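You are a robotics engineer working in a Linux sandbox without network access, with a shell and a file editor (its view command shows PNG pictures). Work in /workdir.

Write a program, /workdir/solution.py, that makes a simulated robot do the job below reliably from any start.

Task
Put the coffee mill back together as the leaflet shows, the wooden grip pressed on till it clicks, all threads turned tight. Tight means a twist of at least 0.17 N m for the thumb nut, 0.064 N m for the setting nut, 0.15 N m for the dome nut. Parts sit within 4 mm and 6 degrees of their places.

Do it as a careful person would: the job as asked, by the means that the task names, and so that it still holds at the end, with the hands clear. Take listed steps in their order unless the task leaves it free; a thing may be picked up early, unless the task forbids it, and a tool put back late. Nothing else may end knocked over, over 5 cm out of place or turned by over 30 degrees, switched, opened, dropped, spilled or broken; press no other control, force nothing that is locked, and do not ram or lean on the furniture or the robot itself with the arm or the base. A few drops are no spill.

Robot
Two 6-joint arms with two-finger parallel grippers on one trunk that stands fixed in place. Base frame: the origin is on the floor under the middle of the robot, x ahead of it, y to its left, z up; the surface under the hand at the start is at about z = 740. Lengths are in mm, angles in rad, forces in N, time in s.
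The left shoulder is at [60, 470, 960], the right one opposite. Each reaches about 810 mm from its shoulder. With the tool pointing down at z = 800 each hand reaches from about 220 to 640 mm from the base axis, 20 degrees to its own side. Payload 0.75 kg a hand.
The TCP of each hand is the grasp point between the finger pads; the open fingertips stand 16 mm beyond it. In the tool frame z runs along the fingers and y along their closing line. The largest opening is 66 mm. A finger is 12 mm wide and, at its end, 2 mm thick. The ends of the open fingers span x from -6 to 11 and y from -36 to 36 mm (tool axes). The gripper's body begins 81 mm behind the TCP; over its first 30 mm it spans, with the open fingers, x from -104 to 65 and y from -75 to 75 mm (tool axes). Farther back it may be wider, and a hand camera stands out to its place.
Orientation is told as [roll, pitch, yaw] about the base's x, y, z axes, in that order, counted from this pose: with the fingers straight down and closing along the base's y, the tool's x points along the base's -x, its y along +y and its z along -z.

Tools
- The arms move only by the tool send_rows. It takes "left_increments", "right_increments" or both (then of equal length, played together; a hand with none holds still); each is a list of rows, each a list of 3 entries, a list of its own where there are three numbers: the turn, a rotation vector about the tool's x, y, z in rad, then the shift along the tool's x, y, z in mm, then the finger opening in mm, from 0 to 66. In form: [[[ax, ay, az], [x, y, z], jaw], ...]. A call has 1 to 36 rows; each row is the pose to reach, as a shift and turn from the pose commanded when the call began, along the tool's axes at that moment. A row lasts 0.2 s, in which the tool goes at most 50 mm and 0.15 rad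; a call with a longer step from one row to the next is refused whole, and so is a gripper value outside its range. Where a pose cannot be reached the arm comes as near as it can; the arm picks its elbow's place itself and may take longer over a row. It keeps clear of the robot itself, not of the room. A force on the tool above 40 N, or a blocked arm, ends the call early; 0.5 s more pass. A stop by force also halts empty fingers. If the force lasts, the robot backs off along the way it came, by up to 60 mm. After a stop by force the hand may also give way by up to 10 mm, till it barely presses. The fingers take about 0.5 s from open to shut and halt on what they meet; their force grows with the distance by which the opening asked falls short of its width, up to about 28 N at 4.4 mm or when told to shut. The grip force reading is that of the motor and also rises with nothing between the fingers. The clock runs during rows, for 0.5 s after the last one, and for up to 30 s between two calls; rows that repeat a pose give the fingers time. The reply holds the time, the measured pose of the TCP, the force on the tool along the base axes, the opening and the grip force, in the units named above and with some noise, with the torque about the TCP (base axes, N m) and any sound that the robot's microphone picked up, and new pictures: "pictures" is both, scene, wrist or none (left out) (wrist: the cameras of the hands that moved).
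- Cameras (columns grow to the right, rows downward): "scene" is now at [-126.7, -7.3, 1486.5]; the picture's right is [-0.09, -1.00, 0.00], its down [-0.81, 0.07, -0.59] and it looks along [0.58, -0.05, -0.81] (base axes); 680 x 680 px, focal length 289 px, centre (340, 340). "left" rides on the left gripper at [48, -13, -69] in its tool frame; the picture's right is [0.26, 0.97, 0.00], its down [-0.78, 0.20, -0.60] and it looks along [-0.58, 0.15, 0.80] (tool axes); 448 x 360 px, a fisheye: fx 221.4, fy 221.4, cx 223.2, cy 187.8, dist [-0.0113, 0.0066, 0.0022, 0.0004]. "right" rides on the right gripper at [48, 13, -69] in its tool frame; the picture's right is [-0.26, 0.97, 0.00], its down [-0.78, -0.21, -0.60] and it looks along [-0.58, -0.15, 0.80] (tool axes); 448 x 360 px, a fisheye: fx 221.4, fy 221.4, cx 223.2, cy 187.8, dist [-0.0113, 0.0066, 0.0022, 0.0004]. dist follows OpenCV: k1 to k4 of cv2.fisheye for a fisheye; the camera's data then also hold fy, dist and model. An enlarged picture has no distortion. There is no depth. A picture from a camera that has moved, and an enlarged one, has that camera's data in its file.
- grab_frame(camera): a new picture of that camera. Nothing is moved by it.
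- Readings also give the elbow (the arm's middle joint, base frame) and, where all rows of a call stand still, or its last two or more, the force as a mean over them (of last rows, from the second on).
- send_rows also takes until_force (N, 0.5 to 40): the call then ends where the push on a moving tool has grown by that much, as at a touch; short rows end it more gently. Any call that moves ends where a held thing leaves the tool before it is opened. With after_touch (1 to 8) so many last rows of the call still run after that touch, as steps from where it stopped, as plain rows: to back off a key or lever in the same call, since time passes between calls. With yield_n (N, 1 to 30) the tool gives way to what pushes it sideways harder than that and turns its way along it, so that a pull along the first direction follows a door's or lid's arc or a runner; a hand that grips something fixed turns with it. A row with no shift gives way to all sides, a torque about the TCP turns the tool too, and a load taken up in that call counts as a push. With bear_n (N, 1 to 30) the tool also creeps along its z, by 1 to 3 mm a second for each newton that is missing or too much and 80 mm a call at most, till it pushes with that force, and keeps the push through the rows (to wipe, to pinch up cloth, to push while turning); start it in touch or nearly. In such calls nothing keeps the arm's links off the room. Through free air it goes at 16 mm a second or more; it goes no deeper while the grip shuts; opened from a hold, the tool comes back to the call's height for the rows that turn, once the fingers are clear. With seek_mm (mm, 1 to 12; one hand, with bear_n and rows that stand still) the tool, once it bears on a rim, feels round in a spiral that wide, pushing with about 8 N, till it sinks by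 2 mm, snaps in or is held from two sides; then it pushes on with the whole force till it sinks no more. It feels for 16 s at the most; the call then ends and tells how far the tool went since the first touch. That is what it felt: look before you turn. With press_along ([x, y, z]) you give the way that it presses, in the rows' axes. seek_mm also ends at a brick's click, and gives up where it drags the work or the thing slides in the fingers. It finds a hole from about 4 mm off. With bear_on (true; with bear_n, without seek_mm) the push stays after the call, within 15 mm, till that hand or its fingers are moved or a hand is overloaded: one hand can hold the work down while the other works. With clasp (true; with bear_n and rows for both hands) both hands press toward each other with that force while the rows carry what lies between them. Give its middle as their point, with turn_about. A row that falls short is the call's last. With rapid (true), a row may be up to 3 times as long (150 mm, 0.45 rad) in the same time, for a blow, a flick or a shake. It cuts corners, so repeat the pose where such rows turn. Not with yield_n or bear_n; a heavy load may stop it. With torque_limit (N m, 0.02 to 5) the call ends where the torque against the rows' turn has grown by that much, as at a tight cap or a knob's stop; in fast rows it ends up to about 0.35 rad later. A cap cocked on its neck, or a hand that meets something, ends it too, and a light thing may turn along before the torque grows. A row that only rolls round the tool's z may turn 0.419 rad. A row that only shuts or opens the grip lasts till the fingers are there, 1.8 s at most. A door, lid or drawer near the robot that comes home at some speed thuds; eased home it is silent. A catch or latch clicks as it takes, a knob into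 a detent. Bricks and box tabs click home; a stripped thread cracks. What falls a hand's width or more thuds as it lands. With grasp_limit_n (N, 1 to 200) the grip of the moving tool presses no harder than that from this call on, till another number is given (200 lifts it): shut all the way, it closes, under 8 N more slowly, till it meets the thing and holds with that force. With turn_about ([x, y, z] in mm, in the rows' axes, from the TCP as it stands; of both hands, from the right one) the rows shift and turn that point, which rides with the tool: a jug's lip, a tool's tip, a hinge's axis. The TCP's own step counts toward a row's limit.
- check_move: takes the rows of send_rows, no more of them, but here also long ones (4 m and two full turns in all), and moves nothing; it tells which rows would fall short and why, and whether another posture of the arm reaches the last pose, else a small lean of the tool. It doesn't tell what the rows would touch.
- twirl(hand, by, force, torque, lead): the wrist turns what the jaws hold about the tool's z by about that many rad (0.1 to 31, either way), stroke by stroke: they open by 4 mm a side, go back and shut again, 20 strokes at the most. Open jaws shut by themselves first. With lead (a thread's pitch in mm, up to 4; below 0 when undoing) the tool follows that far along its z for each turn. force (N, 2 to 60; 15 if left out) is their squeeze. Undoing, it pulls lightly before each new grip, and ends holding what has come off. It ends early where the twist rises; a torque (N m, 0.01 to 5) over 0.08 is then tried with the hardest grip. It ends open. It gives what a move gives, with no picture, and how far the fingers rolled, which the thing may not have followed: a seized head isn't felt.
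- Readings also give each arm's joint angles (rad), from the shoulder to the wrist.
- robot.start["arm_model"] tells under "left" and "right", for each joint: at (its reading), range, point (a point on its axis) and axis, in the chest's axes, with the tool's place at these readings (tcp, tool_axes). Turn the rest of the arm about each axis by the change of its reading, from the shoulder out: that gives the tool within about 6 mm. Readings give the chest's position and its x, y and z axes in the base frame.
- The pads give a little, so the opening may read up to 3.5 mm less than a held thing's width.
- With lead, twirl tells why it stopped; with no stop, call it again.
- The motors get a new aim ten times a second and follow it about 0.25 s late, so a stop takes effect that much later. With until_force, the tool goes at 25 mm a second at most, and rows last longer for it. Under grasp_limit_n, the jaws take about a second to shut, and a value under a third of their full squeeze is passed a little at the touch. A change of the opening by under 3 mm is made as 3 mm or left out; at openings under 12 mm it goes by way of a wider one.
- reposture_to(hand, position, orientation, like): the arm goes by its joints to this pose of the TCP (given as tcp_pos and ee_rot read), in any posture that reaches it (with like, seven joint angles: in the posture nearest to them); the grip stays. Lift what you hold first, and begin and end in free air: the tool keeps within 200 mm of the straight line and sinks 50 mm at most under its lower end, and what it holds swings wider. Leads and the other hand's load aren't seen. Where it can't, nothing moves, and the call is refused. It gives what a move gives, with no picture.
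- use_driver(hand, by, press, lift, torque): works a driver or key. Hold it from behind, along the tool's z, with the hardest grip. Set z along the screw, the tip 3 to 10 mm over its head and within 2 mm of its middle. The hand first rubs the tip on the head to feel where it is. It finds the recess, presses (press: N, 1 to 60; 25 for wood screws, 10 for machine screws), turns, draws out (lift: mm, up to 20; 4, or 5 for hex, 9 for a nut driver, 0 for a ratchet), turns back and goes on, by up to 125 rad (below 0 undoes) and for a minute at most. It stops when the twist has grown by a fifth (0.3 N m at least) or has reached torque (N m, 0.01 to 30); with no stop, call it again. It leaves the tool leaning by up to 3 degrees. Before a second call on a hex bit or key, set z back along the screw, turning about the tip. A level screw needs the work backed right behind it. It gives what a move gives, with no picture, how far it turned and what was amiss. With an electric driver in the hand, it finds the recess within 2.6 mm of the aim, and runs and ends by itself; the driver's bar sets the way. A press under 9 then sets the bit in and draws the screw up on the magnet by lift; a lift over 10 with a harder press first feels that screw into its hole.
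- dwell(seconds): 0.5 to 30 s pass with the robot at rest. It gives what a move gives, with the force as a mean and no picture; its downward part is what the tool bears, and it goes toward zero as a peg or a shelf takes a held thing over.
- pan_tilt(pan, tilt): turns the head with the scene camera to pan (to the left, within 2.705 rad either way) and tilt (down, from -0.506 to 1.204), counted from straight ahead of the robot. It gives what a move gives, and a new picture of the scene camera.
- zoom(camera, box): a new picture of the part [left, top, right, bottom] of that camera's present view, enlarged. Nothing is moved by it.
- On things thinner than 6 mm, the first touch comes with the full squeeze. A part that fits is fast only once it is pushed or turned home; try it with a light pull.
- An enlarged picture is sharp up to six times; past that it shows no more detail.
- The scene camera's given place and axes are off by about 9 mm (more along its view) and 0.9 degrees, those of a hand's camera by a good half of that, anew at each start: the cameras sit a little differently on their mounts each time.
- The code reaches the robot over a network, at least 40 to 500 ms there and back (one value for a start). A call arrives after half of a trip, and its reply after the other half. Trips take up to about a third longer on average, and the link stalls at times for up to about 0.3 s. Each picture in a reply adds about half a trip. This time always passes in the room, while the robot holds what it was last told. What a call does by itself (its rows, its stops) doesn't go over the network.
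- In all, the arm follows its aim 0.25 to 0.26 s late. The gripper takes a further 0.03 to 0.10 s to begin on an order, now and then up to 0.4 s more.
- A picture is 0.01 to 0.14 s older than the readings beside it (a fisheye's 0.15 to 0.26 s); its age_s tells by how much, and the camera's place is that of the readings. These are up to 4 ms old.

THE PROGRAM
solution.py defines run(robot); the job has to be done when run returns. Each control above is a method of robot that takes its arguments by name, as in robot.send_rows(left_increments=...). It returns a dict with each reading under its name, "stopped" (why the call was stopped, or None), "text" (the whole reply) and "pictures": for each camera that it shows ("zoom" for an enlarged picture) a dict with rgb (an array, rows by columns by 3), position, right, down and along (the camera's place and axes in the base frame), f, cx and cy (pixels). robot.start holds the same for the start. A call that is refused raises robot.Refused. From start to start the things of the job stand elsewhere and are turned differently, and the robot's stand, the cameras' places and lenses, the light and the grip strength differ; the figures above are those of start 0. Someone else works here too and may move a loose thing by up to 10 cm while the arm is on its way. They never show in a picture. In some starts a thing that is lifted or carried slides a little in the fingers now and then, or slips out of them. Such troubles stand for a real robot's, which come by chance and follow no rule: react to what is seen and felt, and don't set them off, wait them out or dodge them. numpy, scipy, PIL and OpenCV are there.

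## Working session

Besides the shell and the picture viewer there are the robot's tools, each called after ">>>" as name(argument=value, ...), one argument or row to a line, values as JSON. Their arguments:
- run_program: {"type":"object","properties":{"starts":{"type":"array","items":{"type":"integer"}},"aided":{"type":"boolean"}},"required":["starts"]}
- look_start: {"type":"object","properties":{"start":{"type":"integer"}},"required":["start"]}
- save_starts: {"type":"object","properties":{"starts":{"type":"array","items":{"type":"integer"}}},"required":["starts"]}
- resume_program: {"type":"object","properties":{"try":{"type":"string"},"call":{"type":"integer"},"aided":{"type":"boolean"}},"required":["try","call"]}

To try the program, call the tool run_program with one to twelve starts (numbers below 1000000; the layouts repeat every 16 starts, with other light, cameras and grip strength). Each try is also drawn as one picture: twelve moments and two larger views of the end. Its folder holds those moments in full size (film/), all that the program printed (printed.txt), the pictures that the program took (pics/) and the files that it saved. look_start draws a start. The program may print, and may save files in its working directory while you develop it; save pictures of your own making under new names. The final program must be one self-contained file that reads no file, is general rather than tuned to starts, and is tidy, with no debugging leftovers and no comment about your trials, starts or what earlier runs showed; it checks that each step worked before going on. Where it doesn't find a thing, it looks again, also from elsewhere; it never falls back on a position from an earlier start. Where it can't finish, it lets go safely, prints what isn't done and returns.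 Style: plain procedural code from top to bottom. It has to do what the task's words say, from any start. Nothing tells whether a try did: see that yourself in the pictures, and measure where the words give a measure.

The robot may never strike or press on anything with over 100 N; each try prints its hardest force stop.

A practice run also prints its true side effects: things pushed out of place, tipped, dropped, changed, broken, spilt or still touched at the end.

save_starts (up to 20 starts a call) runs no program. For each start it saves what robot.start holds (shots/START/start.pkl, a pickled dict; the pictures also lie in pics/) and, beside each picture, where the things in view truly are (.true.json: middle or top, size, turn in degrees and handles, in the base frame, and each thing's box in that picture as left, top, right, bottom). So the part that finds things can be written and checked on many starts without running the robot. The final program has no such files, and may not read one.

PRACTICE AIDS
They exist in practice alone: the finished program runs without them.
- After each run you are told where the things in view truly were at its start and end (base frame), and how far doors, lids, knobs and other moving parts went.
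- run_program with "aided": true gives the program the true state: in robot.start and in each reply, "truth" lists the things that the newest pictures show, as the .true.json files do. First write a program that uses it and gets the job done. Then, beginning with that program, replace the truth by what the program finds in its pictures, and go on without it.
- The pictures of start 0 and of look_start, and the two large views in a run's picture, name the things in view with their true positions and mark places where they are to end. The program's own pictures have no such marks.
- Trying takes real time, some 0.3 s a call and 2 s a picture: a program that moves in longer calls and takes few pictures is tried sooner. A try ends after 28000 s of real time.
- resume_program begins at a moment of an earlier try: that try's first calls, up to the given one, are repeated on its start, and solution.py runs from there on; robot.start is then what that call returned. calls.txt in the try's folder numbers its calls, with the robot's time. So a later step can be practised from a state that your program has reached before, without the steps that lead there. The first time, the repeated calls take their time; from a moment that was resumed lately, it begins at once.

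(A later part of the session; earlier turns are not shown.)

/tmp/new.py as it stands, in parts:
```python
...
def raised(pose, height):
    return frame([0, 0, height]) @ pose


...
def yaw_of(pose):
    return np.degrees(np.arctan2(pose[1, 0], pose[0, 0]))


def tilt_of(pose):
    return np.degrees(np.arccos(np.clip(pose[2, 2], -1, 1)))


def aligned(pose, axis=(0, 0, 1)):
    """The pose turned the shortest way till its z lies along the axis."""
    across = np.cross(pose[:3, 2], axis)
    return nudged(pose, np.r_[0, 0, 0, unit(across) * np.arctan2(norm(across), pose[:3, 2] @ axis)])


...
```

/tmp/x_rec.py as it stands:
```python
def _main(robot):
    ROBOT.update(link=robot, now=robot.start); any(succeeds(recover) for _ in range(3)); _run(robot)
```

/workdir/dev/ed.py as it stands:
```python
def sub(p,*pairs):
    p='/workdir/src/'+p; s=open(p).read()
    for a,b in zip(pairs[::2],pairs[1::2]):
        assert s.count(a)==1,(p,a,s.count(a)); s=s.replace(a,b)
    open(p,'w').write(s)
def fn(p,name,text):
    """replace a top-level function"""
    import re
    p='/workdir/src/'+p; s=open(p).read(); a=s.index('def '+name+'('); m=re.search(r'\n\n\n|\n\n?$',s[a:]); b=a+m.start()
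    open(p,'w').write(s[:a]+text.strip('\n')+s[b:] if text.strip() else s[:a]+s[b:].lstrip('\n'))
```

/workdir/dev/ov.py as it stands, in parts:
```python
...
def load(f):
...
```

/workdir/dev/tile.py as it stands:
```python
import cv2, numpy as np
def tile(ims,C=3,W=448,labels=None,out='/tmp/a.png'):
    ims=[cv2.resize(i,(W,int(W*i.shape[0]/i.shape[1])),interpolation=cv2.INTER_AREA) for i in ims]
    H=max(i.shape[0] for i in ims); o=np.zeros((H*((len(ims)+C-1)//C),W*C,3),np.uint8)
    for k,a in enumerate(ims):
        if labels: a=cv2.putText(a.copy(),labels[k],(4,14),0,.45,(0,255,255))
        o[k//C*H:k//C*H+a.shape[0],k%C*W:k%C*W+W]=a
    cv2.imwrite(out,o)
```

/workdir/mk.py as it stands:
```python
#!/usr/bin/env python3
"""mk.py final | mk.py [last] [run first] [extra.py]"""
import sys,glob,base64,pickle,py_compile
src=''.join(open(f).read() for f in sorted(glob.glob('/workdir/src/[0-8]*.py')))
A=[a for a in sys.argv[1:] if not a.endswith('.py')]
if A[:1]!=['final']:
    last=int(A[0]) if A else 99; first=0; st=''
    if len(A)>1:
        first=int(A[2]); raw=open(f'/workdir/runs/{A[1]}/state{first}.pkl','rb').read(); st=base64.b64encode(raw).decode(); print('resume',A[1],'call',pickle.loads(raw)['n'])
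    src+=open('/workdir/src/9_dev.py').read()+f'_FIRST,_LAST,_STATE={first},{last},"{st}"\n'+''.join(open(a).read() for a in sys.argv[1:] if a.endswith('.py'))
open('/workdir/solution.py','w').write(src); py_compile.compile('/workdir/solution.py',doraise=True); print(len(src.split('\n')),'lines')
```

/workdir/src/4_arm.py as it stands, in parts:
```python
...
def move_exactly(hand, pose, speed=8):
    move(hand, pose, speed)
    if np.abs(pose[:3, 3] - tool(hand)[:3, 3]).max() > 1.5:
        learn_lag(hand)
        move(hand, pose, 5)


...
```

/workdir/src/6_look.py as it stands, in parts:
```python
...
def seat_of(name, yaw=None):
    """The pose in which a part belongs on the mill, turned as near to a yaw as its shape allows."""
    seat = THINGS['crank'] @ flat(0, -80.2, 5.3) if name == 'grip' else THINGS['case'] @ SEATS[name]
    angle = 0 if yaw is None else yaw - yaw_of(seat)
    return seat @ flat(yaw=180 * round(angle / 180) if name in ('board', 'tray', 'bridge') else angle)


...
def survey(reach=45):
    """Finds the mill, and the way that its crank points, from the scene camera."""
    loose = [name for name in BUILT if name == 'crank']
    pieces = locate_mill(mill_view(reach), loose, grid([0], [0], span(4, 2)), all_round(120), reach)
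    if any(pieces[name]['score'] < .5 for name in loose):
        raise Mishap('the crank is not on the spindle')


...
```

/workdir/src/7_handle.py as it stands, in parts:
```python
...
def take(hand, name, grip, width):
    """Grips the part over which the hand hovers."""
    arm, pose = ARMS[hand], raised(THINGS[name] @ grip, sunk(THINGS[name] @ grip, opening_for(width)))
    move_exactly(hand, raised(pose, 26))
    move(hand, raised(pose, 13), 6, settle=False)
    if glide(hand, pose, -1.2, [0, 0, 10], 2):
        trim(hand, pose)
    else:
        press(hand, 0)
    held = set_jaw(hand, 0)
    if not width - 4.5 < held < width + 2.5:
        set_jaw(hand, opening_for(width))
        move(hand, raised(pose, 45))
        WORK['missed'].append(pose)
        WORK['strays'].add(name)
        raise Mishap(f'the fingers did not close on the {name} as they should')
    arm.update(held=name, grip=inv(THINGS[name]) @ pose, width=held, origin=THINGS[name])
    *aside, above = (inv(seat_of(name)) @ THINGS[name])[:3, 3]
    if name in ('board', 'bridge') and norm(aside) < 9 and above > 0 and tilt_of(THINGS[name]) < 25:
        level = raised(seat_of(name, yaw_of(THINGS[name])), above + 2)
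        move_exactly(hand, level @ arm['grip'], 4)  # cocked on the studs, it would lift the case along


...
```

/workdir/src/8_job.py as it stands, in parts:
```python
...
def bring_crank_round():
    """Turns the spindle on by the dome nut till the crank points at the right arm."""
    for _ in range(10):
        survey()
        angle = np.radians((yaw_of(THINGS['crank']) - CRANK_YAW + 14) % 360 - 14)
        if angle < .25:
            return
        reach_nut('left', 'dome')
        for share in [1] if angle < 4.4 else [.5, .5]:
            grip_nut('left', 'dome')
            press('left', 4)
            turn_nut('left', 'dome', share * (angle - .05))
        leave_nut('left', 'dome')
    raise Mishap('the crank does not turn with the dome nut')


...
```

>>> resume_program(
  try="068_start211",
  call=652,
  aided=true,
)

```text
start 211: the program ran to its end; ended at 1029 s after 2 calls; force stops 0; side effects: none; picture: runs/074_start211/film.png
truly, at the start (base frame, mm): mill case middle [645.0, -58.0, 812.0], turned -100.0 degrees; grounds tray middle [484.0, 92.0, 757.0], turned -81.0 degrees; top board middle [660.0, 106.0, 754.0], turned -85.0 degrees; burr ring middle [574.0, -189.0, 752.0], turned -89.0 degrees; burr spindle middle [578.0, -248.0, 797.0], turned -74.0 degrees; red hopper middle [672.0, -227.0, 756.0], turned -94.0 degrees; iron bridge middle [492.0, -149.0, 753.0], turned -62.0 degrees; white spacer middle [524.0, 161.0, 746.0], turned -100.0 degrees; mill crank middle [444.0, -173.0, 761.0], turned -62.0 degrees; brass collar middle [414.0, -328.0, 744.0], turned -66.0 degrees; thumb nut middle [588.0, 244.0, 746.0], turned -98.0 degrees; thumb nut middle [429.0, 261.0, 746.0], turned -58.0 degrees; setting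 nut middle [526.0, 248.0, 745.0], turned -71.0 degrees; dome nut middle [568.0, -348.0, 749.0], turned -77.0 degrees; wooden grip middle [577.0, -299.0, 759.0], turned -69.0 degrees; bridge rest middle [468.0, -161.0, 745.0], turned -62.0 degrees
truly, at the end (base frame, mm): mill case middle [280.0, -3.0, 812.0], turned 10.0 degrees; grounds tray middle [281.0, -16.0, 767.0], turned 10.0 degrees; top board middle [279.0, -2.0, 829.0], turned -170.0 degrees; burr ring middle [280.0, 0.0, 825.0], turned -5.0 degrees; burr spindle middle [280.0, -1.0, 867.0], turned -35.0 degrees; red hopper middle [280.0, -1.0, 849.0], turned -7.0 degrees; iron bridge middle [280.0, -2.0, 868.0], turned -170.0 degrees; white spacer middle [524.0, 161.0, 746.0], turned -100.0 degrees; mill crank middle [444.0, -173.0, 761.0], turned -62.0 degrees; brass collar middle [414.0, -328.0, 744.0], turned -66.0 degrees; thumb nut middle [588.0, 244.0, 746.0], turned -98.0 degrees; thumb nut middle [329.0, 6.0, 882.0], turned 140.0 degrees; setting nut middle [526.0, 248.0, 745.0], turned -71.0 degrees; dome nut middle [568.0, -348.0, 749.0], turned -77.0 degrees; wooden grip middle [577.0, -299.0, 759.0], turned -69.0 degrees; bridge rest middle [468.0, -161.0, 745.0], turned -62.0 degrees
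left {'name': 'mill case', 'centre': [280.0, -3.0, 812.0], 'size': [128.0, 128.0, 144.0], 'yaw': 10.0, 'tilt': 0, 'foot_top_z': [740.0, 884.0]}
left {'name': 'iron bridge', 'centre': [280.0, -2.0, 868.0], 'size': [122.0, 18.0, 6.0], 'yaw': -170.0, 'tilt': 0, 'foot_top_z': [865.0, 871.0]}
left {'name': 'thumb nut', 'centre': [588.0, 244.0, 746.0], 'size': [25.0, 25.0, 13.0], 'yaw': -98.0, 'tilt': 0, 'foot_top_z': [740.0, 753.0]}
left {'name': 'thumb nut', 'centre': [329.0, 6.0, 882.0], 'size': [25.0, 25.0, 13.0], 'yaw': 140.0, 'tilt': 0, 'foot_top_z': [875.0, 888.0]}
scene {'name': 'mill case', 'centre': [280.0, -3.0, 812.0], 'size': [128.0, 128.0, 144.0], 'yaw': 10.0, 'tilt': 0, 'foot_top_z': [740.0, 884.0]}
scene {'name': 'iron bridge', 'centre': [280.0, -2.0, 868.0], 'size': [122.0, 18.0, 6.0], 'yaw': -170.0, 'tilt': 0, 'foot_top_z': [865.0, 871.0]}
scene {'name': 'thumb nut', 'centre': [588.0, 244.0, 746.0], 'size': [25.0, 25.0, 13.0], 'yaw': -98.0, 'tilt': 0, 'foot_top_z': [740.0, 753.0]}
scene {'name': 'thumb nut', 'centre': [329.0, 6.0, 882.0], 'size': [25.0, 25.0, 13.0], 'yaw': 140.0, 'tilt': 0, 'foot_top_z': [875.0, 888.0]}
```

```bash
cd /workdir; awk '$1>=500 && $1<=740 {printf "%s:%s%s ", $1, substr($4,1,2), ($4=="zoom"||$4=="reposture_to"?"("$2")":"")}' runs/068_start211/calls.txt | sed -E 's/[0-9]+:se /./g; s/[0-9]+:dw /_/g'; echo; ls runs/068_start211/pics/*.png | wc -l; ls runs/068_start211/pics | grep png | sed 's/_zoom.png//' | sort -n | tr '\n' ' '
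```

```text
500:zo(833.1) .................._520:zo(855.7) ._523:zo(860.1) ...._529:zo(867.1) .................................._565:zo(913.4) ................_583:zo(940.5) ..............................614:re(974.9) .....620:re(987.5) 621:re(988.5) 622:zo(988.8) ._625:zo(996.5) ................._644:zo(1017.8) ._647:zo(1022.1) ..._652:zo(1027.5) ..................._673:zo(1056.6) .........._685:zo(1076.7) .........._697:zo(1095.7) ........_707:zo(1114.3) ........_717:zo(1131.7) ...................737:zo(1161.7) ...
207
000_left.png 000_right.png 000_scene.png 003_scene.png 007 008 009 012_left.png 015 019 022 023_left.png 026_left.png 030_left.png 033_left.png 035_left.png 038_left.png 042_right.png 046 049 053 054_right.png 057_right.png 060_right.png 062_right.png 065_right.png 068_right.png 073 106 111_left.png 113 115 133 193 196 207 224 227 229 255 256 257 259 261 263 266 284 285_right.png 290_right.png 298 316 319 333 334 357 359 373 374 407 409 425 426 444 446 461 462 509 512 527 528 547 550 571 574 580 617 636 676 679 698 701 706 728 740 753 763 773 794 808 809 832 835 858 861 867 906 918 931 943 954 966 988 1002 1025 1040 1083 1110 1126 1151 1172 1232 1242 1274 1302 1331 1352 1367 1381 1382 1424 1426 1440 1441 1476 1479 1498 1501 1506 1526 1538 1550 1562 1573 1585 1597 1611 1632 1649 1663 1664 1695 1697 1712 1713 1736 1738 1751 1752 1770 1774 1793 1796 1801 1821 1831 1842 1854 1865 1878 1881 1903 1912 1915 1935 1944 1947 1965 1977 1980 2000 2009 2012 2034 2043 2046 2066 2075 2078 2098 2107 2110 2133 2142 2145 2166 2175 2178 2197 2215 2216 2219 2239 2252 2255 2275 2284 2287 2295 2315 2334 2377 2427 2429 2444 2445 2469 2471 
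```

```bash
cd /workdir && python3 - <<'E'
import glob,os,json,sys,cv2
sys.path.insert(0,'dev')
from tile import tile
R='runs/068_start211/pics/'
P=sorted(glob.glob(R+'*.png'),key=lambda a:int(os.path.basename(a).split('_')[0]))
S=[p for p in P if int(os.path.basename(p).split('_')[0])>1800 and json.load(open(p[:-4]+'.json'))['position'][2]>1300]
print([os.path.basename(p)[:4] for p in S])
tile([cv2.imread(p) for p in S],7,250,[os.path.basename(p)[:4] for p in S])
E
```

```text
['1878', '1912', '1944', '1977', '2009', '2043', '2075', '2107', '2142', '2175', '2215', '2216', '2252', '2284', '2427']
```

View /tmp/a.png

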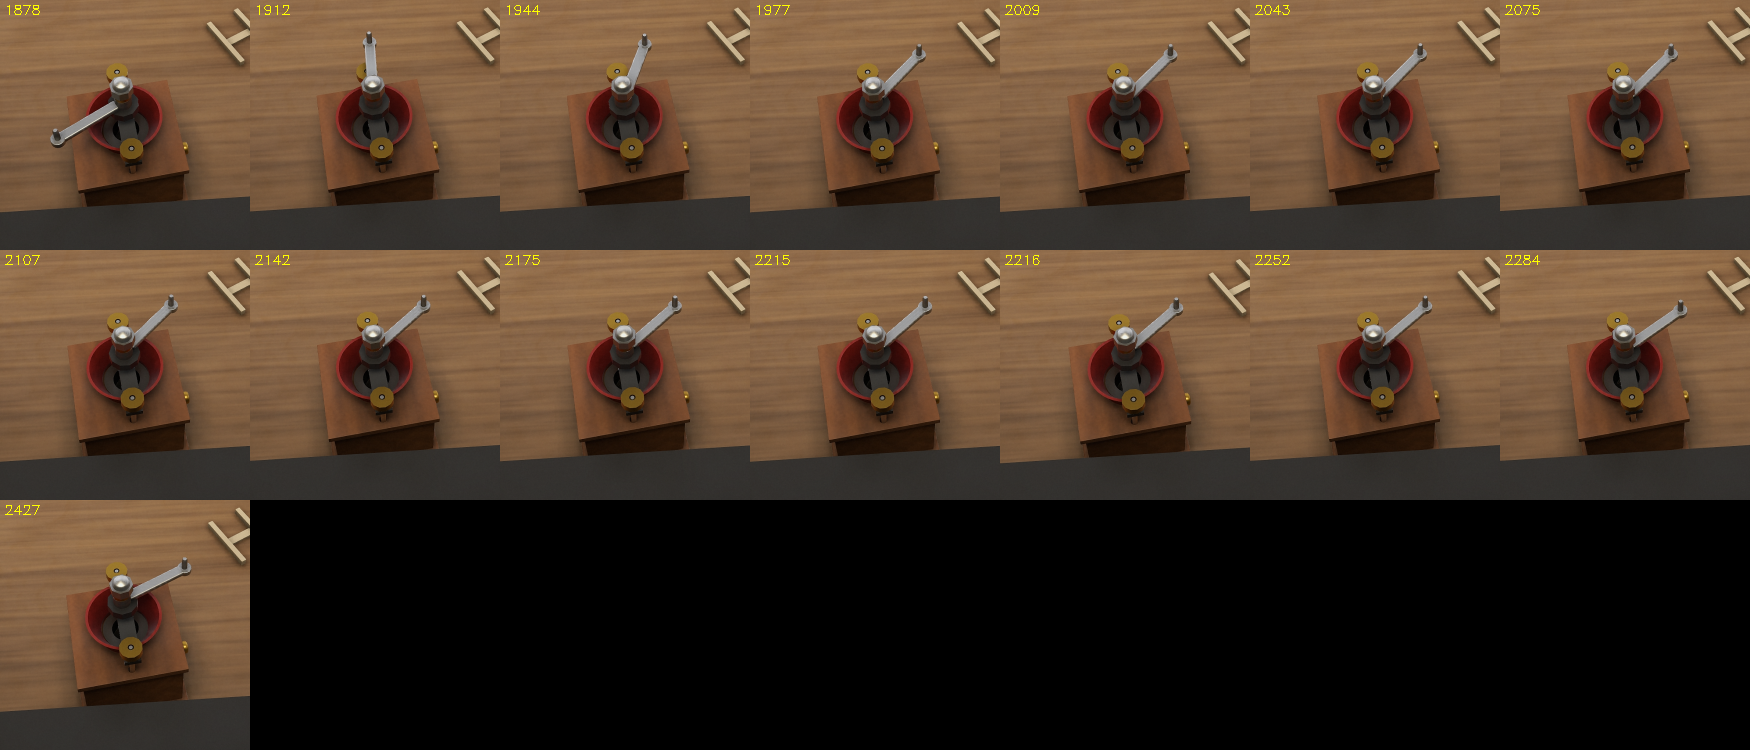

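```bash
cd /workdir && cat > /tmp/e.py <<'E'
exec(open('/workdir/dev/ed.py').read())
sub('8_job.py',"""    for _ in range(10):
        survey()
""","""    for _ in range(20):
        survey()
""")
E
python3 /tmp/e.py; (echo "_ONLY = ('finding the parts', 'case', 'top board'); _FAR = [0, 2, 3, 3, 3, 3, 30, 3]"; cat dev/x_mill.py) > dev/x_mill2.py; ./mk.py 26 dev/x_mill2.py; python3 -c "import ast;ast.parse(open('solution.py').read())"; mkdir -p backup/src_m && cp src/*.py backup/src_m/
```

```text
2440 lines
```

>>> run_program(
  starts=[7,18,205,15,6,2,3,14],
  aided=true,
)

```text
start 7: the program ran to its end; ended at 653 s after 299 calls; force stops 0; side effects: none; picture: runs/075_start7/film.png
truly, at the start (base frame, mm): mill case middle [647.0, -65.0, 812.0], turned -94.0 degrees; grounds tray middle [426.0, -20.0, 757.0], turned -82.0 degrees; top board middle [679.0, 136.0, 754.0], turned -60.0 degrees; burr ring middle [541.0, -180.0, 752.0], turned -93.0 degrees; burr spindle middle [586.0, -254.0, 797.0], turned -100.0 degrees; red hopper middle [672.0, -222.0, 756.0], turned -74.0 degrees; iron bridge middle [459.0, -195.0, 753.0], turned -81.0 degrees; white spacer middle [536.0, 55.0, 746.0], turned -104.0 degrees; mill crank middle [406.0, -202.0, 761.0], turned -81.0 degrees; brass collar middle [546.0, -251.0, 744.0], turned -87.0 degrees; thumb nut middle [565.0, 256.0, 746.0], turned -85.0 degrees; thumb nut middle [328.0, 146.0, 746.0], turned -54.0 degrees; setting nut middle [557.0, 146.0, 745.0], turned -108.0 degrees; dome nut middle [551.0, -338.0, 749.0], turned -80.0 degrees; wooden grip middle [704.0, -336.0, 759.0], turned -85.0 degrees; bridge rest middle [433.0, -199.0, 745.0], turned -81.0 degrees
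truly, at the end (base frame, mm): mill case middle [261.0, 2.0, 812.0], turned 2.0 degrees; grounds tray middle [473.0, -61.0, 757.0], turned -90.0 degrees; top board middle [260.0, 2.0, 829.0], turned -178.0 degrees; burr ring middle [539.0, -193.0, 752.0], turned -89.0 degrees; burr spindle middle [586.0, -254.0, 797.0], turned -100.0 degrees; red hopper middle [672.0, -222.0, 756.0], turned -74.0 degrees; iron bridge middle [459.0, -195.0, 753.0], turned -81.0 degrees; white spacer middle [536.0, 55.0, 746.0], turned -104.0 degrees; mill crank middle [406.0, -202.0, 761.0], turned -81.0 degrees; thumb nut middle [565.0, 256.0, 746.0], turned -85.0 degrees; thumb nut middle [328.0, 146.0, 746.0], turned -52.0 degrees; setting nut middle [557.0, 146.0, 745.0], turned -108.0 degrees; dome nut middle [551.0, -338.0, 749.0], turned -80.0 degrees; wooden grip middle [704.0, -336.0, 759.0], turned -85.0 degrees; bridge rest middle [433.0, -199.0, 745.0], turned -81.0 degrees
board far 3 up 22 -> [ -3.   5. 141.] tilt 63 y -1 found z751 ok mis0
calls 299 cpu 56 MB 308

start 18: the program ran to its end; ended at 561 s after 282 calls; force stops 0; side effects: none; picture: runs/075_start18/film.png
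truly, at the start (base frame, mm): mill case middle [613.0, -55.0, 812.0], turned -96.0 degrees; grounds tray middle [397.0, 10.0, 757.0], turned -90.0 degrees; top board middle [652.0, 161.0, 754.0], turned -74.0 degrees; burr ring middle [575.0, -182.0, 752.0], turned -120.0 degrees; burr spindle middle [554.0, -264.0, 797.0], turned -82.0 degrees; red hopper middle [676.0, -207.0, 756.0], turned -84.0 degrees; iron bridge middle [498.0, -115.0, 753.0], turned -96.0 degrees; white spacer middle [551.0, 168.0, 746.0], turned -92.0 degrees; mill crank middle [444.0, -109.0, 761.0], turned -96.0 degrees; brass collar middle [466.0, -366.0, 744.0], turned -89.0 degrees; thumb nut middle [426.0, 77.0, 746.0], turned -59.0 degrees; thumb nut middle [331.0, 108.0, 746.0], turned -122.0 degrees; setting nut middle [552.0, 273.0, 745.0], turned -106.0 degrees; dome nut middle [445.0, -201.0, 749.0], turned -108.0 degrees; wooden grip middle [578.0, -353.0, 759.0], turned -110.0 degrees; bridge rest middle [471.0, -112.0, 745.0], turned -96.0 degrees
truly, at the end (base frame, mm): mill case middle [262.0, -3.0, 812.0], turned 4.0 degrees; grounds tray middle [502.0, 70.0, 757.0], turned -30.0 degrees; top board middle [263.0, -2.0, 829.0], turned -176.0 degrees; burr ring middle [575.0, -182.0, 752.0], turned -120.0 degrees; burr spindle middle [554.0, -264.0, 797.0], turned -82.0 degrees; red hopper middle [676.0, -207.0, 756.0], turned -84.0 degrees; iron bridge middle [498.0, -115.0, 753.0], turned -96.0 degrees; white spacer middle [551.0, 168.0, 746.0], turned -92.0 degrees; mill crank middle [444.0, -109.0, 761.0], turned -96.0 degrees; brass collar middle [466.0, -366.0, 744.0], turned -89.0 degrees; thumb nut middle [427.0, 76.0, 746.0], turned -58.0 degrees; thumb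 nut middle [326.0, 176.0, 746.0], turned -40.0 degrees; setting nut middle [552.0, 273.0, 745.0], turned -106.0 degrees; dome nut middle [445.0, -201.0, 749.0], turned -108.0 degrees; wooden grip middle [578.0, -353.0, 759.0], turned -110.0 degrees; bridge rest middle [471.0, -112.0, 745.0], turned -96.0 degrees
board far 30 up 39 -> [ 96. 110.  15.] tilt 2 y 28 found z758 ok mis0
calls 282 cpu 53 MB 302

start 205: the program ran to its end; ended at 502 s after 274 calls; force stops 0; side effects: none; picture: runs/075_start205/film.png
truly, at the start (base frame, mm): mill case middle [570.0, -51.0, 812.0], turned -103.0 degrees; grounds tray middle [519.0, 76.0, 757.0], turned -87.0 degrees; top board middle [687.0, 134.0, 754.0], turned -65.0 degrees; burr ring middle [566.0, -176.0, 752.0], turned -87.0 degrees; burr spindle middle [529.0, -248.0, 797.0], turned -77.0 degrees; red hopper middle [667.0, -223.0, 756.0], turned -71.0 degrees; iron bridge middle [420.0, -151.0, 753.0], turned -67.0 degrees; white spacer middle [557.0, 154.0, 746.0], turned -106.0 degrees; mill crank middle [370.0, -172.0, 761.0], turned -67.0 degrees; brass collar middle [543.0, -291.0, 744.0], turned -79.0 degrees; thumb nut middle [561.0, 226.0, 746.0], turned -62.0 degrees; thumb nut middle [379.0, 190.0, 746.0], turned -91.0 degrees; setting nut middle [506.0, 236.0, 745.0], turned -110.0 degrees; dome nut middle [587.0, -330.0, 749.0], turned -102.0 degrees; wooden grip middle [633.0, -323.0, 759.0], turned -83.0 degrees; bridge rest middle [395.0, -162.0, 745.0], turned -67.0 degrees
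truly, at the end (base frame, mm): mill case middle [258.0, 1.0, 812.0], turned 0.0 degrees; grounds tray middle [519.0, 76.0, 757.0], turned -87.0 degrees; top board middle [258.0, 2.0, 829.0], turned 180.0 degrees; burr ring middle [566.0, -176.0, 752.0], turned -87.0 degrees; burr spindle middle [529.0, -248.0, 797.0], turned -77.0 degrees; red hopper middle [667.0, -223.0, 756.0], turned -71.0 degrees; iron bridge middle [420.0, -151.0, 753.0], turned -67.0 degrees; white spacer middle [557.0, 154.0, 746.0], turned -106.0 degrees; mill crank middle [370.0, -172.0, 761.0], turned -67.0 degrees; brass collar middle [543.0, -291.0, 744.0], turned -79.0 degrees; thumb nut middle [561.0, 226.0, 746.0], turned -62.0 degrees; thumb nut middle [379.0, 190.0, 746.0], turned -91.0 degrees; setting nut middle [506.0, 236.0, 745.0], turned -110.0 degrees; dome nut middle [587.0, -330.0, 749.0], turned -102.0 degrees; wooden grip middle [633.0, -323.0, 759.0], turned -83.0 degrees; bridge rest middle [395.0, -162.0, 745.0], turned -67.0 degrees
board far 3 up 19 -> [-19. 124.   9.] tilt 5 y 2 found z748 ok mis0
calls 274 cpu 58 MB 286

start 15: the program ran to its end; ended at 505 s after 314 calls; force stops 0; side effects: none; picture: runs/075_start15/film.png
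truly, at the start (base frame, mm): mill case middle [617.0, -62.0, 812.0], turned -82.0 degrees; grounds tray middle [442.0, 9.0, 757.0], turned -113.0 degrees; top board middle [687.0, 150.0, 754.0], turned -61.0 degrees; burr ring middle [575.0, -175.0, 752.0], turned -90.0 degrees; burr spindle middle [554.0, -241.0, 797.0], turned -116.0 degrees; red hopper middle [670.0, -235.0, 756.0], turned -88.0 degrees; iron bridge middle [453.0, -232.0, 753.0], turned -103.0 degrees; white spacer middle [485.0, 194.0, 746.0], turned -97.0 degrees; mill crank middle [400.0, -219.0, 761.0], turned -103.0 degrees; brass collar middle [347.0, -253.0, 744.0], turned -97.0 degrees; thumb nut middle [364.0, 103.0, 746.0], turned -90.0 degrees; thumb nut middle [399.0, 149.0, 746.0], turned -72.0 degrees; setting nut middle [542.0, 208.0, 745.0], turned -64.0 degrees; dome nut middle [514.0, -297.0, 749.0], turned -80.0 degrees; wooden grip middle [686.0, -319.0, 759.0], turned -93.0 degrees; bridge rest middle [426.0, -226.0, 745.0], turned -103.0 degrees
truly, at the end (base frame, mm): mill case middle [263.0, 1.0, 812.0], turned 8.0 degrees; grounds tray middle [442.0, 9.0, 757.0], turned -113.0 degrees; top board middle [264.0, 1.0, 829.0], turned -172.0 degrees; burr ring middle [576.0, -176.0, 752.0], turned -95.0 degrees; burr spindle middle [554.0, -241.0, 797.0], turned -116.0 degrees; red hopper middle [670.0, -235.0, 756.0], turned -88.0 degrees; iron bridge middle [453.0, -232.0, 753.0], turned -103.0 degrees; white spacer middle [485.0, 194.0, 746.0], turned -97.0 degrees; mill crank middle [400.0, -219.0, 761.0], turned -103.0 degrees; brass collar middle [440.0, -83.0, 744.0], turned -68.0 degrees; thumb nut middle [322.0, 181.0, 746.0], turned 16.0 degrees; thumb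 nut middle [399.0, 149.0, 746.0], turned -72.0 degrees; setting nut middle [542.0, 208.0, 745.0], turned -64.0 degrees; dome nut middle [514.0, -297.0, 749.0], turned -80.0 degrees; wooden grip middle [686.0, -319.0, 759.0], turned -93.0 degrees; bridge rest middle [426.0, -226.0, 745.0], turned -103.0 degrees
Setback: the mill is not where it was.
Setback: the mill is not where it was.
board far 3 up 23 -> [  3.   1. 148.] tilt 1 y 0 found z888 ok mis2
calls 314 cpu 53 MB 286

start 6: the program ran to its end; ended at 211 s after 127 calls; force stops 0; side effects: none; picture: runs/075_start6/film.png
truly, at the start (base frame, mm): mill case middle [658.0, -57.0, 812.0], turned -92.0 degrees; grounds tray middle [462.0, 29.0, 757.0], turned -84.0 degrees; top board middle [692.0, 156.0, 754.0], turned -88.0 degrees; burr ring middle [538.0, -196.0, 752.0], turned -70.0 degrees; burr spindle middle [521.0, -269.0, 797.0], turned -58.0 degrees; red hopper middle [641.0, -196.0, 756.0], turned -77.0 degrees; iron bridge middle [427.0, -162.0, 753.0], turned -56.0 degrees; white spacer middle [459.0, 127.0, 746.0], turned -79.0 degrees; mill crank middle [382.0, -192.0, 761.0], turned -56.0 degrees; brass collar middle [564.0, -404.0, 744.0], turned -124.0 degrees; thumb nut middle [396.0, 98.0, 746.0], turned -122.0 degrees; thumb nut middle [550.0, 247.0, 746.0], turned -84.0 degrees; setting nut middle [591.0, 182.0, 745.0], turned -74.0 degrees; dome nut middle [518.0, -325.0, 749.0], turned -59.0 degrees; wooden grip middle [653.0, -345.0, 759.0], turned -81.0 degrees; bridge rest middle [405.0, -177.0, 745.0], turned -56.0 degrees
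truly, at the end (base frame, mm): mill case middle [260.0, 1.0, 812.0], turned 5.0 degrees; grounds tray middle [462.0, 29.0, 757.0], turned -84.0 degrees; top board middle [260.0, 1.0, 829.0], turned -176.0 degrees; burr ring middle [538.0, -196.0, 752.0], turned -70.0 degrees; burr spindle middle [521.0, -269.0, 797.0], turned -58.0 degrees; red hopper middle [641.0, -196.0, 756.0], turned -77.0 degrees; iron bridge middle [427.0, -162.0, 753.0], turned -56.0 degrees; white spacer middle [459.0, 127.0, 746.0], turned -79.0 degrees; mill crank middle [382.0, -192.0, 761.0], turned -56.0 degrees; brass collar middle [564.0, -404.0, 744.0], turned -124.0 degrees; thumb nut middle [396.0, 98.0, 746.0], turned -122.0 degrees; thumb nut middle [550.0, 247.0, 746.0], turned -84.0 degrees; setting nut middle [591.0, 182.0, 745.0], turned -74.0 degrees; dome nut middle [518.0, -325.0, 749.0], turned -59.0 degrees; wooden grip middle [653.0, -345.0, 759.0], turned -81.0 degrees; blue xylophone bar middle [445.0, 440.0, 745.0], turned -92.0 degrees
board far 3 up 21 -> [-3.  0. 89.] tilt 0 y -1 inplace ok mis0
calls 127 cpu 10 MB 286

start 2: the program ran to its end; ended at 527 s after 287 calls; force stops 0; side effects: none; picture: runs/075_start2/film.png
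truly, at the start (base frame, mm): mill case middle [613.0, -54.0, 812.0], turned -96.0 degrees; grounds tray middle [397.0, 10.0, 757.0], turned -90.0 degrees; top board middle [652.0, 161.0, 754.0], turned -74.0 degrees; burr ring middle [575.0, -182.0, 752.0], turned -120.0 degrees; burr spindle middle [554.0, -264.0, 797.0], turned -82.0 degrees; red hopper middle [676.0, -207.0, 756.0], turned -84.0 degrees; iron bridge middle [498.0, -115.0, 753.0], turned -96.0 degrees; white spacer middle [551.0, 168.0, 746.0], turned -92.0 degrees; mill crank middle [444.0, -109.0, 761.0], turned -96.0 degrees; brass collar middle [466.0, -366.0, 744.0], turned -89.0 degrees; thumb nut middle [426.0, 77.0, 746.0], turned -59.0 degrees; thumb nut middle [331.0, 108.0, 746.0], turned -122.0 degrees; setting nut middle [552.0, 274.0, 745.0], turned -106.0 degrees; dome nut middle [445.0, -201.0, 749.0], turned -108.0 degrees; wooden grip middle [578.0, -352.0, 759.0], turned -110.0 degrees; bridge rest middle [471.0, -112.0, 745.0], turned -96.0 degrees
truly, at the end (base frame, mm): mill case middle [263.0, -2.0, 812.0], turned 2.0 degrees; grounds tray middle [314.0, 239.0, 757.0], turned -30.0 degrees; top board middle [264.0, -1.0, 829.0], turned -179.0 degrees; burr ring middle [575.0, -182.0, 752.0], turned -120.0 degrees; burr spindle middle [554.0, -264.0, 797.0], turned -82.0 degrees; red hopper middle [676.0, -207.0, 756.0], turned -84.0 degrees; iron bridge middle [498.0, -115.0, 753.0], turned -96.0 degrees; white spacer middle [551.0, 168.0, 746.0], turned -92.0 degrees; mill crank middle [444.0, -109.0, 761.0], turned -96.0 degrees; brass collar middle [466.0, -366.0, 744.0], turned -89.0 degrees; thumb nut middle [426.0, 77.0, 746.0], turned -59.0 degrees; thumb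 nut middle [398.0, 148.0, 746.0], turned -14.0 degrees; setting nut middle [552.0, 274.0, 745.0], turned -106.0 degrees; dome nut middle [445.0, -201.0, 749.0], turned -108.0 degrees; wooden grip middle [578.0, -352.0, 759.0], turned -110.0 degrees; bridge rest middle [471.0, -112.0, 745.0], turned -96.0 degrees
board far 3 up 32 -> [-11. 120.   8.] tilt 5 y 1 found z751 ok mis0
calls 287 cpu 55 MB 302

start 3: the program ran to its end; ended at 529 s after 234 calls; force stops 0; side effects: none; picture: runs/075_start3/film.png
truly, at the start (base frame, mm): mill case middle [645.0, -58.0, 812.0], turned -100.0 degrees; grounds tray middle [484.0, 92.0, 757.0], turned -81.0 degrees; top board middle [660.0, 106.0, 754.0], turned -85.0 degrees; burr ring middle [574.0, -189.0, 752.0], turned -89.0 degrees; burr spindle middle [578.0, -248.0, 797.0], turned -74.0 degrees; red hopper middle [672.0, -227.0, 756.0], turned -94.0 degrees; iron bridge middle [492.0, -149.0, 753.0], turned -62.0 degrees; white spacer middle [524.0, 161.0, 746.0], turned -100.0 degrees; mill crank middle [444.0, -173.0, 761.0], turned -62.0 degrees; brass collar middle [414.0, -328.0, 744.0], turned -66.0 degrees; thumb nut middle [588.0, 244.0, 746.0], turned -98.0 degrees; thumb nut middle [429.0, 261.0, 746.0], turned -58.0 degrees; setting nut middle [526.0, 248.0, 745.0], turned -71.0 degrees; dome nut middle [568.0, -348.0, 749.0], turned -77.0 degrees; wooden grip middle [577.0, -299.0, 759.0], turned -69.0 degrees; bridge rest middle [468.0, -161.0, 745.0], turned -62.0 degrees
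truly, at the end (base frame, mm): mill case middle [262.0, -4.0, 812.0], turned 6.0 degrees; grounds tray middle [484.0, 92.0, 757.0], turned -81.0 degrees; top board middle [262.0, -4.0, 829.0], turned -174.0 degrees; burr ring middle [574.0, -189.0, 752.0], turned -89.0 degrees; burr spindle middle [578.0, -248.0, 797.0], turned -74.0 degrees; red hopper middle [672.0, -227.0, 756.0], turned -94.0 degrees; iron bridge middle [492.0, -149.0, 753.0], turned -62.0 degrees; white spacer middle [524.0, 161.0, 746.0], turned -100.0 degrees; mill crank middle [444.0, -173.0, 761.0], turned -62.0 degrees; brass collar middle [414.0, -328.0, 744.0], turned -66.0 degrees; thumb nut middle [588.0, 244.0, 746.0], turned -98.0 degrees; thumb nut middle [429.0, 261.0, 746.0], turned -58.0 degrees; setting nut middle [526.0, 248.0, 745.0], turned -71.0 degrees; dome nut middle [568.0, -348.0, 749.0], turned -77.0 degrees; wooden grip middle [577.0, -299.0, 759.0], turned -69.0 degrees; bridge rest middle [468.0, -161.0, 745.0], turned -62.0 degrees
board far 3 up 33 -> [ -7. 116.  10.] tilt 5 y 1 found z750 ok mis0
calls 234 cpu 53 MB 293

start 14: the program ran to its end; ended at 955 s after 457 calls; force stops 2, the hardest at 47 N; side effects: none; picture: runs/075_start14/film.png
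truly, at the start (base frame, mm): mill case middle [652.0, -39.0, 812.0], turned -86.0 degrees; grounds tray middle [498.0, 39.0, 757.0], turned -84.0 degrees; top board middle [696.0, 151.0, 754.0], turned -122.0 degrees; burr ring middle [572.0, -187.0, 752.0], turned -92.0 degrees; burr spindle middle [527.0, -268.0, 797.0], turned -115.0 degrees; red hopper middle [665.0, -229.0, 756.0], turned -104.0 degrees; iron bridge middle [500.0, -144.0, 753.0], turned -93.0 degrees; white spacer middle [388.0, 99.0, 746.0], turned -64.0 degrees; mill crank middle [446.0, -140.0, 761.0], turned -93.0 degrees; brass collar middle [466.0, -351.0, 744.0], turned -92.0 degrees; thumb nut middle [537.0, 115.0, 746.0], turned -123.0 degrees; thumb nut middle [461.0, 175.0, 746.0], turned -103.0 degrees; setting nut middle [531.0, 252.0, 745.0], turned -112.0 degrees; dome nut middle [578.0, -332.0, 749.0], turned -126.0 degrees; wooden grip middle [705.0, -348.0, 759.0], turned -76.0 degrees; bridge rest middle [473.0, -143.0, 745.0], turned -93.0 degrees
truly, at the end (base frame, mm): mill case middle [266.0, -2.0, 812.0], turned 0.0 degrees; grounds tray middle [498.0, 39.0, 757.0], turned -84.0 degrees; top board middle [267.0, -3.0, 829.0], turned -180.0 degrees; burr ring middle [572.0, -187.0, 752.0], turned -92.0 degrees; burr spindle middle [527.0, -268.0, 797.0], turned -115.0 degrees; red hopper middle [665.0, -229.0, 756.0], turned -104.0 degrees; iron bridge middle [500.0, -144.0, 753.0], turned -93.0 degrees; white spacer middle [406.0, 137.0, 746.0], turned -94.0 degrees; mill crank middle [446.0, -140.0, 761.0], turned -93.0 degrees; brass collar middle [466.0, -351.0, 744.0], turned -92.0 degrees; thumb nut middle [537.0, 115.0, 746.0], turned -123.0 degrees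; thumb nut middle [461.0, 175.0, 746.0], turned -103.0 degrees; setting nut middle [531.0, 252.0, 745.0], turned -112.0 degrees; wooden grip middle [705.0, -348.0, 759.0], turned -76.0 degrees; bridge rest middle [473.0, -143.0, 745.0], turned -93.0 degrees; blue xylophone bar middle [445.0, 440.0, 745.0], turned -92.0 degrees
Setback: the mill is not where it was.
Setback: the mill is not where it was.
Setback: the mill is not where it was.
Setback: the mill is not where it was.
board far 3 up 31 -> [  4.  -4. 142.] tilt 63 y -0 found z875 ok mis8
calls 457 cpu 143 MB 338
```

```bash
cd /workdir && sed -n '/DROP board/,$p' runs/075_start14/log.txt | grep -v '^     [xyzF] ' | grep -v "mill \[0\. \|   \. " | cut -c1-200 | head -50
```

```text
[138 230s] DROP board far 3 up 31 -> [  4.  -4. 142.] tilt 63 dyaw -0
[146 244s] MISHAP the mill is not where it was
[148 251s] MISHAP the mill is not where it was
[154 271s] ONMILL False board [267.3   2.4 740. ] y-91 ERR[  -1.7    4.4 -138.3] dy0.1 t0.0/63 | [286.  -0. 741.] t24 0.50/197; [288.   2. 731.] t45 0.45/97; [285.  -4. 734.] t6 0.43/100
[158 306s] SEARCH 3 2 0.34 board [393.7 -19.5 740. ] y-90 ERR[ 124.7  -17.5 -138.3] dy0.7 t0.0/63
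[158 306s] SEARCH 3 0 0.30 board [386.4 -20.  750. ] y-91 ERR[ 117.4  -18.  -128.3] dy0.3 t0.0/63
[162 323s] SEARCH 2 2 0.20 board [246.7 -81.6 740. ] y-91 ERR[ -23.3  -84.6 -130.3] dy-1.5 t0.0/14
[162 323s] SEARCH 2 0 0.33 board [249.1 -80.5 750. ] y-90 ERR[ -20.9  -83.5 -120.3] dy-0.2 t0.0/14
[166 339s] SEARCH 2 2 0.27 board [185.7 146.6 750. ] y-119 ERR[ -84.3  143.6 -120.3] dy-29.4 t0.0/14
[166 339s] SEARCH 2 0 0.29 board [295.3  21.7 740. ] y-92 ERR[  25.3   18.7 -130.3] dy-2.2 t0.0/14
[170 345s] SEARCH 3 2 0.55 board [346.6   3.9 740. ] y-90 ERR[  76.6    0.9 -130.3] dy0.3 t0.0/14
[175 362s] EXAMINE False board [346.6   3.9 740. ] y-90 ERR[  74.6   -6.1 -130.3] dy-2.7 t0.0/14 | 8:-42+-61 9:-39+-73 0:-107+-103 0:-111+-133 0:-101+-156
[175 362s] SEARCH 3 0 0.40 board [317.9  18.  750. ] y-92 ERR[  45.9    8.  -120.3] dy-4.8 t0.0/14
[179 379s] SEARCH 2 2 0.00 board
[179 379s] SEARCH 2 0 0.00 board
[184 393s] SEARCH 2 2 0.00 board
[184 393s] SEARCH 2 0 0.00 board
[189 412s] SEARCH 2 2 0.00 board
[189 412s] SEARCH 2 0 0.00 board
[194 428s] SEARCH 2 2 0.00 board
[194 428s] SEARCH 2 0 0.00 board
[194 428s] MISHAP the board is nowhere to be seen
[203 445s] MISHAP the mill is not where it was
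[205 452s] MISHAP the mill is not where it was
[211 472s] ONMILL True board [269.2  11.2 871.6] y-87 ERR[-1.9  1.3  1.2] dy0.2 t14.0/14 | [270.  12. 875.] t14 0.93/775; [267.  12. 870.] t20 0.58/753; [274.  -3. 766.] t45 0.32/105
[211 472s] ======== step 2 top board cpu 79
[211 472s] put_aside board
[214 512s] locate left True 0.89/145 moved [-0.9 -0.1  0.7] board [268.3  11.  872.3] y-87 ERR[-2.8  1.1  1.9] dy0.2 t14.4/14
[222 520s] glide True -1.2 at0 [ 0.7 -0.2  1.1] end [ 0.7 -0.2  1.1  1.9]
[223 522s] take left board [272.9  52.5 888.8] az3/t-15 miss [-0.5 -0.3 -0.8  0.1  0.1  0.2] w 40.1
[225 524s] load 0.88/106 [ 0.2 -0.6  0.7  0.2 -0.5 -0.2] board [269.1  14.2 900.8] y-87 ERR[-3.   1.2  2.3] dy-0.6 t14.2/14
[228 532s] NEWS send_rows ['stopped in row 4 (left hand): the force on the tool passed its limit at 46 N (the readings are from after the stop); the commanded pose is now the measured one']
[229 533s] MISHAP stopped in row 4 (left hand): the force on the tool passed its limit at 46 N (the readings are from after the stop); the commanded pose is now the measured one
[238 547s] glide True 1 at0 [0.1 0.1 0. ] end [-0.1  0.1 -2.   1.4]
[238 547s] let_go [272.5  53.5 886.6] az3/t-15 w 34.7
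[245 561s] EXAMINE True board [274.7  10.8 743.1] y-87 ERR[-1.3  1.8  2.8] dy0.6 t0.0/0 | 0:1+67 0:67+1 0:-2+60 3:53+1 0:42+-3
[251 575s] ======== step 2 top board cpu 88
[251 575s] put_aside board
[253 583s] locate left True 0.78/18 moved [-2.4 -1.5 -0. ] board [272.3   9.3 743.1] y-89 ERR[-3.7  0.3  2.8] dy-1.3 t0.0/0
[262 592s] glide True -1.2 at0 [-0.4  0.9  0.6] end [-0.4  0.9  0.6  1.4]
[266 596s] take left board [272.8  51.1 758.6] az1/t-0 miss [ 0.9  0.6  2.   0.2  0.2 -0.1] w 40.1
[268 599s] load 0.86/108 [-0.1 -0.8 -1.2 -0.  -0.5 -0.9] board [273.    7.1 780.6] y-88 ERR[-4.   0.1  2.3] dy0.0 t0.6/0
[269 607s] NEWS send_rows ['stopped in row 32 (left hand): the force on the tool passed its limit at 47 N (the readings are from after the stop); the commanded pose is now the measured one']
[270 607s] MISHAP stopped in row 32 (left hand): the force on the tool passed its limit at 47 N (the readings are from after the stop); the commanded pose is now the measured one
[281 625s] glide False 1 
[281 625s] let_go [274.5  51.4 759.5] az0/t-0 w 33.3
[285 630s] locate left True 0.76/16 moved [ 0.  -1.4  2. ] board [273.6   7.7 742. ] y-89 ERR[-4.4  2.7  1.7] dy0.5 t0.0/0
[291 642s] ======== step 2 top board cpu 92
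[291 642s] put_aside board
[294 656s] locate left False 0.08/60 moved [-10.9  -5.6   1.9] board [262.7   2.1 743.9] y-94 ERR[34.7 80.1  3.6] dy-3.6 t0.0/0
```

```bash
cd /workdir && cat > /tmp/e.py <<'E'
exec(open('/workdir/dev/ed.py').read())
sub('7_handle.py',"""norm(aside) < 9 and above > 0 and tilt_of(THINGS[name]) < 25:
        level = raised(seat_of(name, yaw_of(THINGS[name])), above + 2)
        move_exactly(hand, level @ arm['grip'], 4)  # cocked on the studs, it would lift the case along
""","""norm(aside) < 25 and above > 0 and tilt_of(THINGS[name]) < 25:
        level = raised(aligned(THINGS[name]), 2)
        move_exactly(hand, level @ arm['grip'], 4)  # cocked on the studs, it would lift the case along
""")
E
python3 /tmp/e.py; grep -n "def aligned" -A5 src/*.py; cat dev/mid.py; cat mk.py; ls runs/075_start14/v02[01]* runs/072_start7/v01[78]*; awk '$1>=208 && $1<=218' runs/075_start14/calls.txt | tr '\n' ';';  awk '$1>=176 && $1<=184' runs/072_start7/calls.txt | tr '\n' ';'
```

```text
src/1_shapes.py:64:def aligned(pose, axis=(0, 0, 1)):
src/1_shapes.py-65-    """The pose turned the shortest way till its z lies along the axis."""
src/1_shapes.py-66-    across = np.cross(pose[:3, 2], axis)
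src/1_shapes.py-67-    return nudged(pose, np.r_[0, 0, 0, unit(across) * np.arctan2(norm(across), pose[:3, 2] @ axis)])
src/1_shapes.py-68-
src/1_shapes.py-69-
"""mid.py RUN vpattern step last: build a solution that resumes at the picture of a v-file, recovering first"""
import sys,glob,pickle,os,subprocess
run,pat,step,last=sys.argv[1:5]
f=sorted(glob.glob(f'/workdir/runs/{run}/v{pat}*'))[0]; raw=pickle.load(open(f,'rb'))['before']
os.makedirs('/workdir/runs/tmp',exist_ok=True); open(f'/workdir/runs/tmp/state{step}.pkl','wb').write(raw)
open('/tmp/x_rec.py','w').write('def _main(robot):\n    ROBOT.update(link=robot, now=robot.start); any(succeeds(recover) for _ in range(3)); _run(robot)\n')
subprocess.run(['/workdir/mk.py',last,'tmp',step,'/tmp/x_rec.py']); print(f, pickle.loads(raw)['WORK']['strays'])
#!/usr/bin/env python3
"""mk.py final | mk.py [last] [run first] [extra.py]"""
import sys,glob,base64,pickle,py_compile
src=''.join(open(f).read() for f in sorted(glob.glob('/workdir/src/[0-8]*.py')))
A=[a for a in sys.argv[1:] if not a.endswith('.py')]
if A[:1]!=['final']:
    last=int(A[0]) if A else 99; first=0; st=''
    if len(A)>1:
        first=int(A[2]); raw=open(f'/workdir/runs/{A[1]}/state{first}.pkl','rb').read(); st=base64.b64encode(raw).decode(); print('resume',A[1],'call',pickle.loads(raw)['n'])
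    src+=open('/workdir/src/9_dev.py').read()+f'_FIRST,_LAST,_STATE={first},{last},"{st}"\n'+''.join(open(a).read() for a in sys.argv[1:] if a.endswith('.py'))
open('/workdir/solution.py','w').write(src); py_compile.compile('/workdir/solution.py',doraise=True); print(len(src.split('\n')),'lines')
runs/072_start7/v0170_mill.pkl
runs/072_start7/v0172_mill.pkl
runs/072_start7/v0181_loc_board.pkl
runs/075_start14/v0203_mill.pkl
runs/075_start14/v0205_mill.pkl
runs/075_start14/v0214_loc_board.pkl
208 464.7 s send_rows;209 464.8 s zoom;210 471.9 s send_rows;211 471.9 s zoom;212 507.4 s send_rows;213 512.2 s send_rows;214 512.3 s zoom;215 514.2 s send_rows;216 515.6 s send_rows;217 516.4 s send_rows;218 517.2 s send_rows;176 381.7 s zoom;177 389.4 s send_rows;178 389.9 s zoom;179 426.0 s send_rows;180 431.1 s send_rows;181 431.7 s zoom;182 434.5 s send_rows;183 436.4 s send_rows;184 437.6 s send_rows;
```

```bash
cd /workdir && python3 dev/mid.py 075_start14 0214 2 2
```

```text
resume tmp call 214
2403 lines
/workdir/runs/075_start14/v0214_loc_board.pkl set()
```

>>> resume_program(
  try="075_start14",
  call=214,
  aided=true,
)

```text
start 14: the program ran to its end; ended at 656 s after 103 calls; force stops 0; side effects: none; picture: runs/076_start14/film.png
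truly, at the start (base frame, mm): mill case middle [652.0, -39.0, 812.0], turned -86.0 degrees; grounds tray middle [498.0, 39.0, 757.0], turned -84.0 degrees; top board middle [696.0, 151.0, 754.0], turned -122.0 degrees; burr ring middle [572.0, -187.0, 752.0], turned -92.0 degrees; burr spindle middle [527.0, -268.0, 797.0], turned -115.0 degrees; red hopper middle [665.0, -229.0, 756.0], turned -104.0 degrees; iron bridge middle [500.0, -144.0, 753.0], turned -93.0 degrees; white spacer middle [388.0, 99.0, 746.0], turned -64.0 degrees; mill crank middle [446.0, -140.0, 761.0], turned -93.0 degrees; brass collar middle [466.0, -351.0, 744.0], turned -92.0 degrees; thumb nut middle [537.0, 115.0, 746.0], turned -123.0 degrees; thumb nut middle [461.0, 175.0, 746.0], turned -103.0 degrees; setting nut middle [531.0, 252.0, 745.0], turned -112.0 degrees; dome nut middle [578.0, -332.0, 749.0], turned -126.0 degrees; wooden grip middle [705.0, -348.0, 759.0], turned -76.0 degrees; bridge rest middle [473.0, -143.0, 745.0], turned -93.0 degrees
truly, at the end (base frame, mm): mill case middle [271.0, 10.0, 812.0], turned 2.0 degrees; grounds tray middle [498.0, 39.0, 757.0], turned -84.0 degrees; top board middle [271.0, 9.0, 829.0], turned -178.0 degrees; burr ring middle [572.0, -187.0, 752.0], turned -92.0 degrees; burr spindle middle [527.0, -268.0, 797.0], turned -115.0 degrees; red hopper middle [665.0, -229.0, 756.0], turned -104.0 degrees; iron bridge middle [500.0, -144.0, 753.0], turned -93.0 degrees; white spacer middle [406.0, 137.0, 746.0], turned -94.0 degrees; mill crank middle [446.0, -140.0, 761.0], turned -93.0 degrees; brass collar middle [466.0, -351.0, 744.0], turned -92.0 degrees; thumb nut middle [537.0, 115.0, 746.0], turned -123.0 degrees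; thumb nut middle [461.0, 175.0, 746.0], turned -103.0 degrees; setting nut middle [531.0, 252.0, 745.0], turned -112.0 degrees; dome nut middle [578.0, -332.0, 749.0], turned -126.0 degrees; wooden grip middle [705.0, -348.0, 759.0], turned -76.0 degrees; bridge rest middle [473.0, -143.0, 745.0], turned -93.0 degrees
The mill is together.
calls 317 cpu 11 MB 155
```

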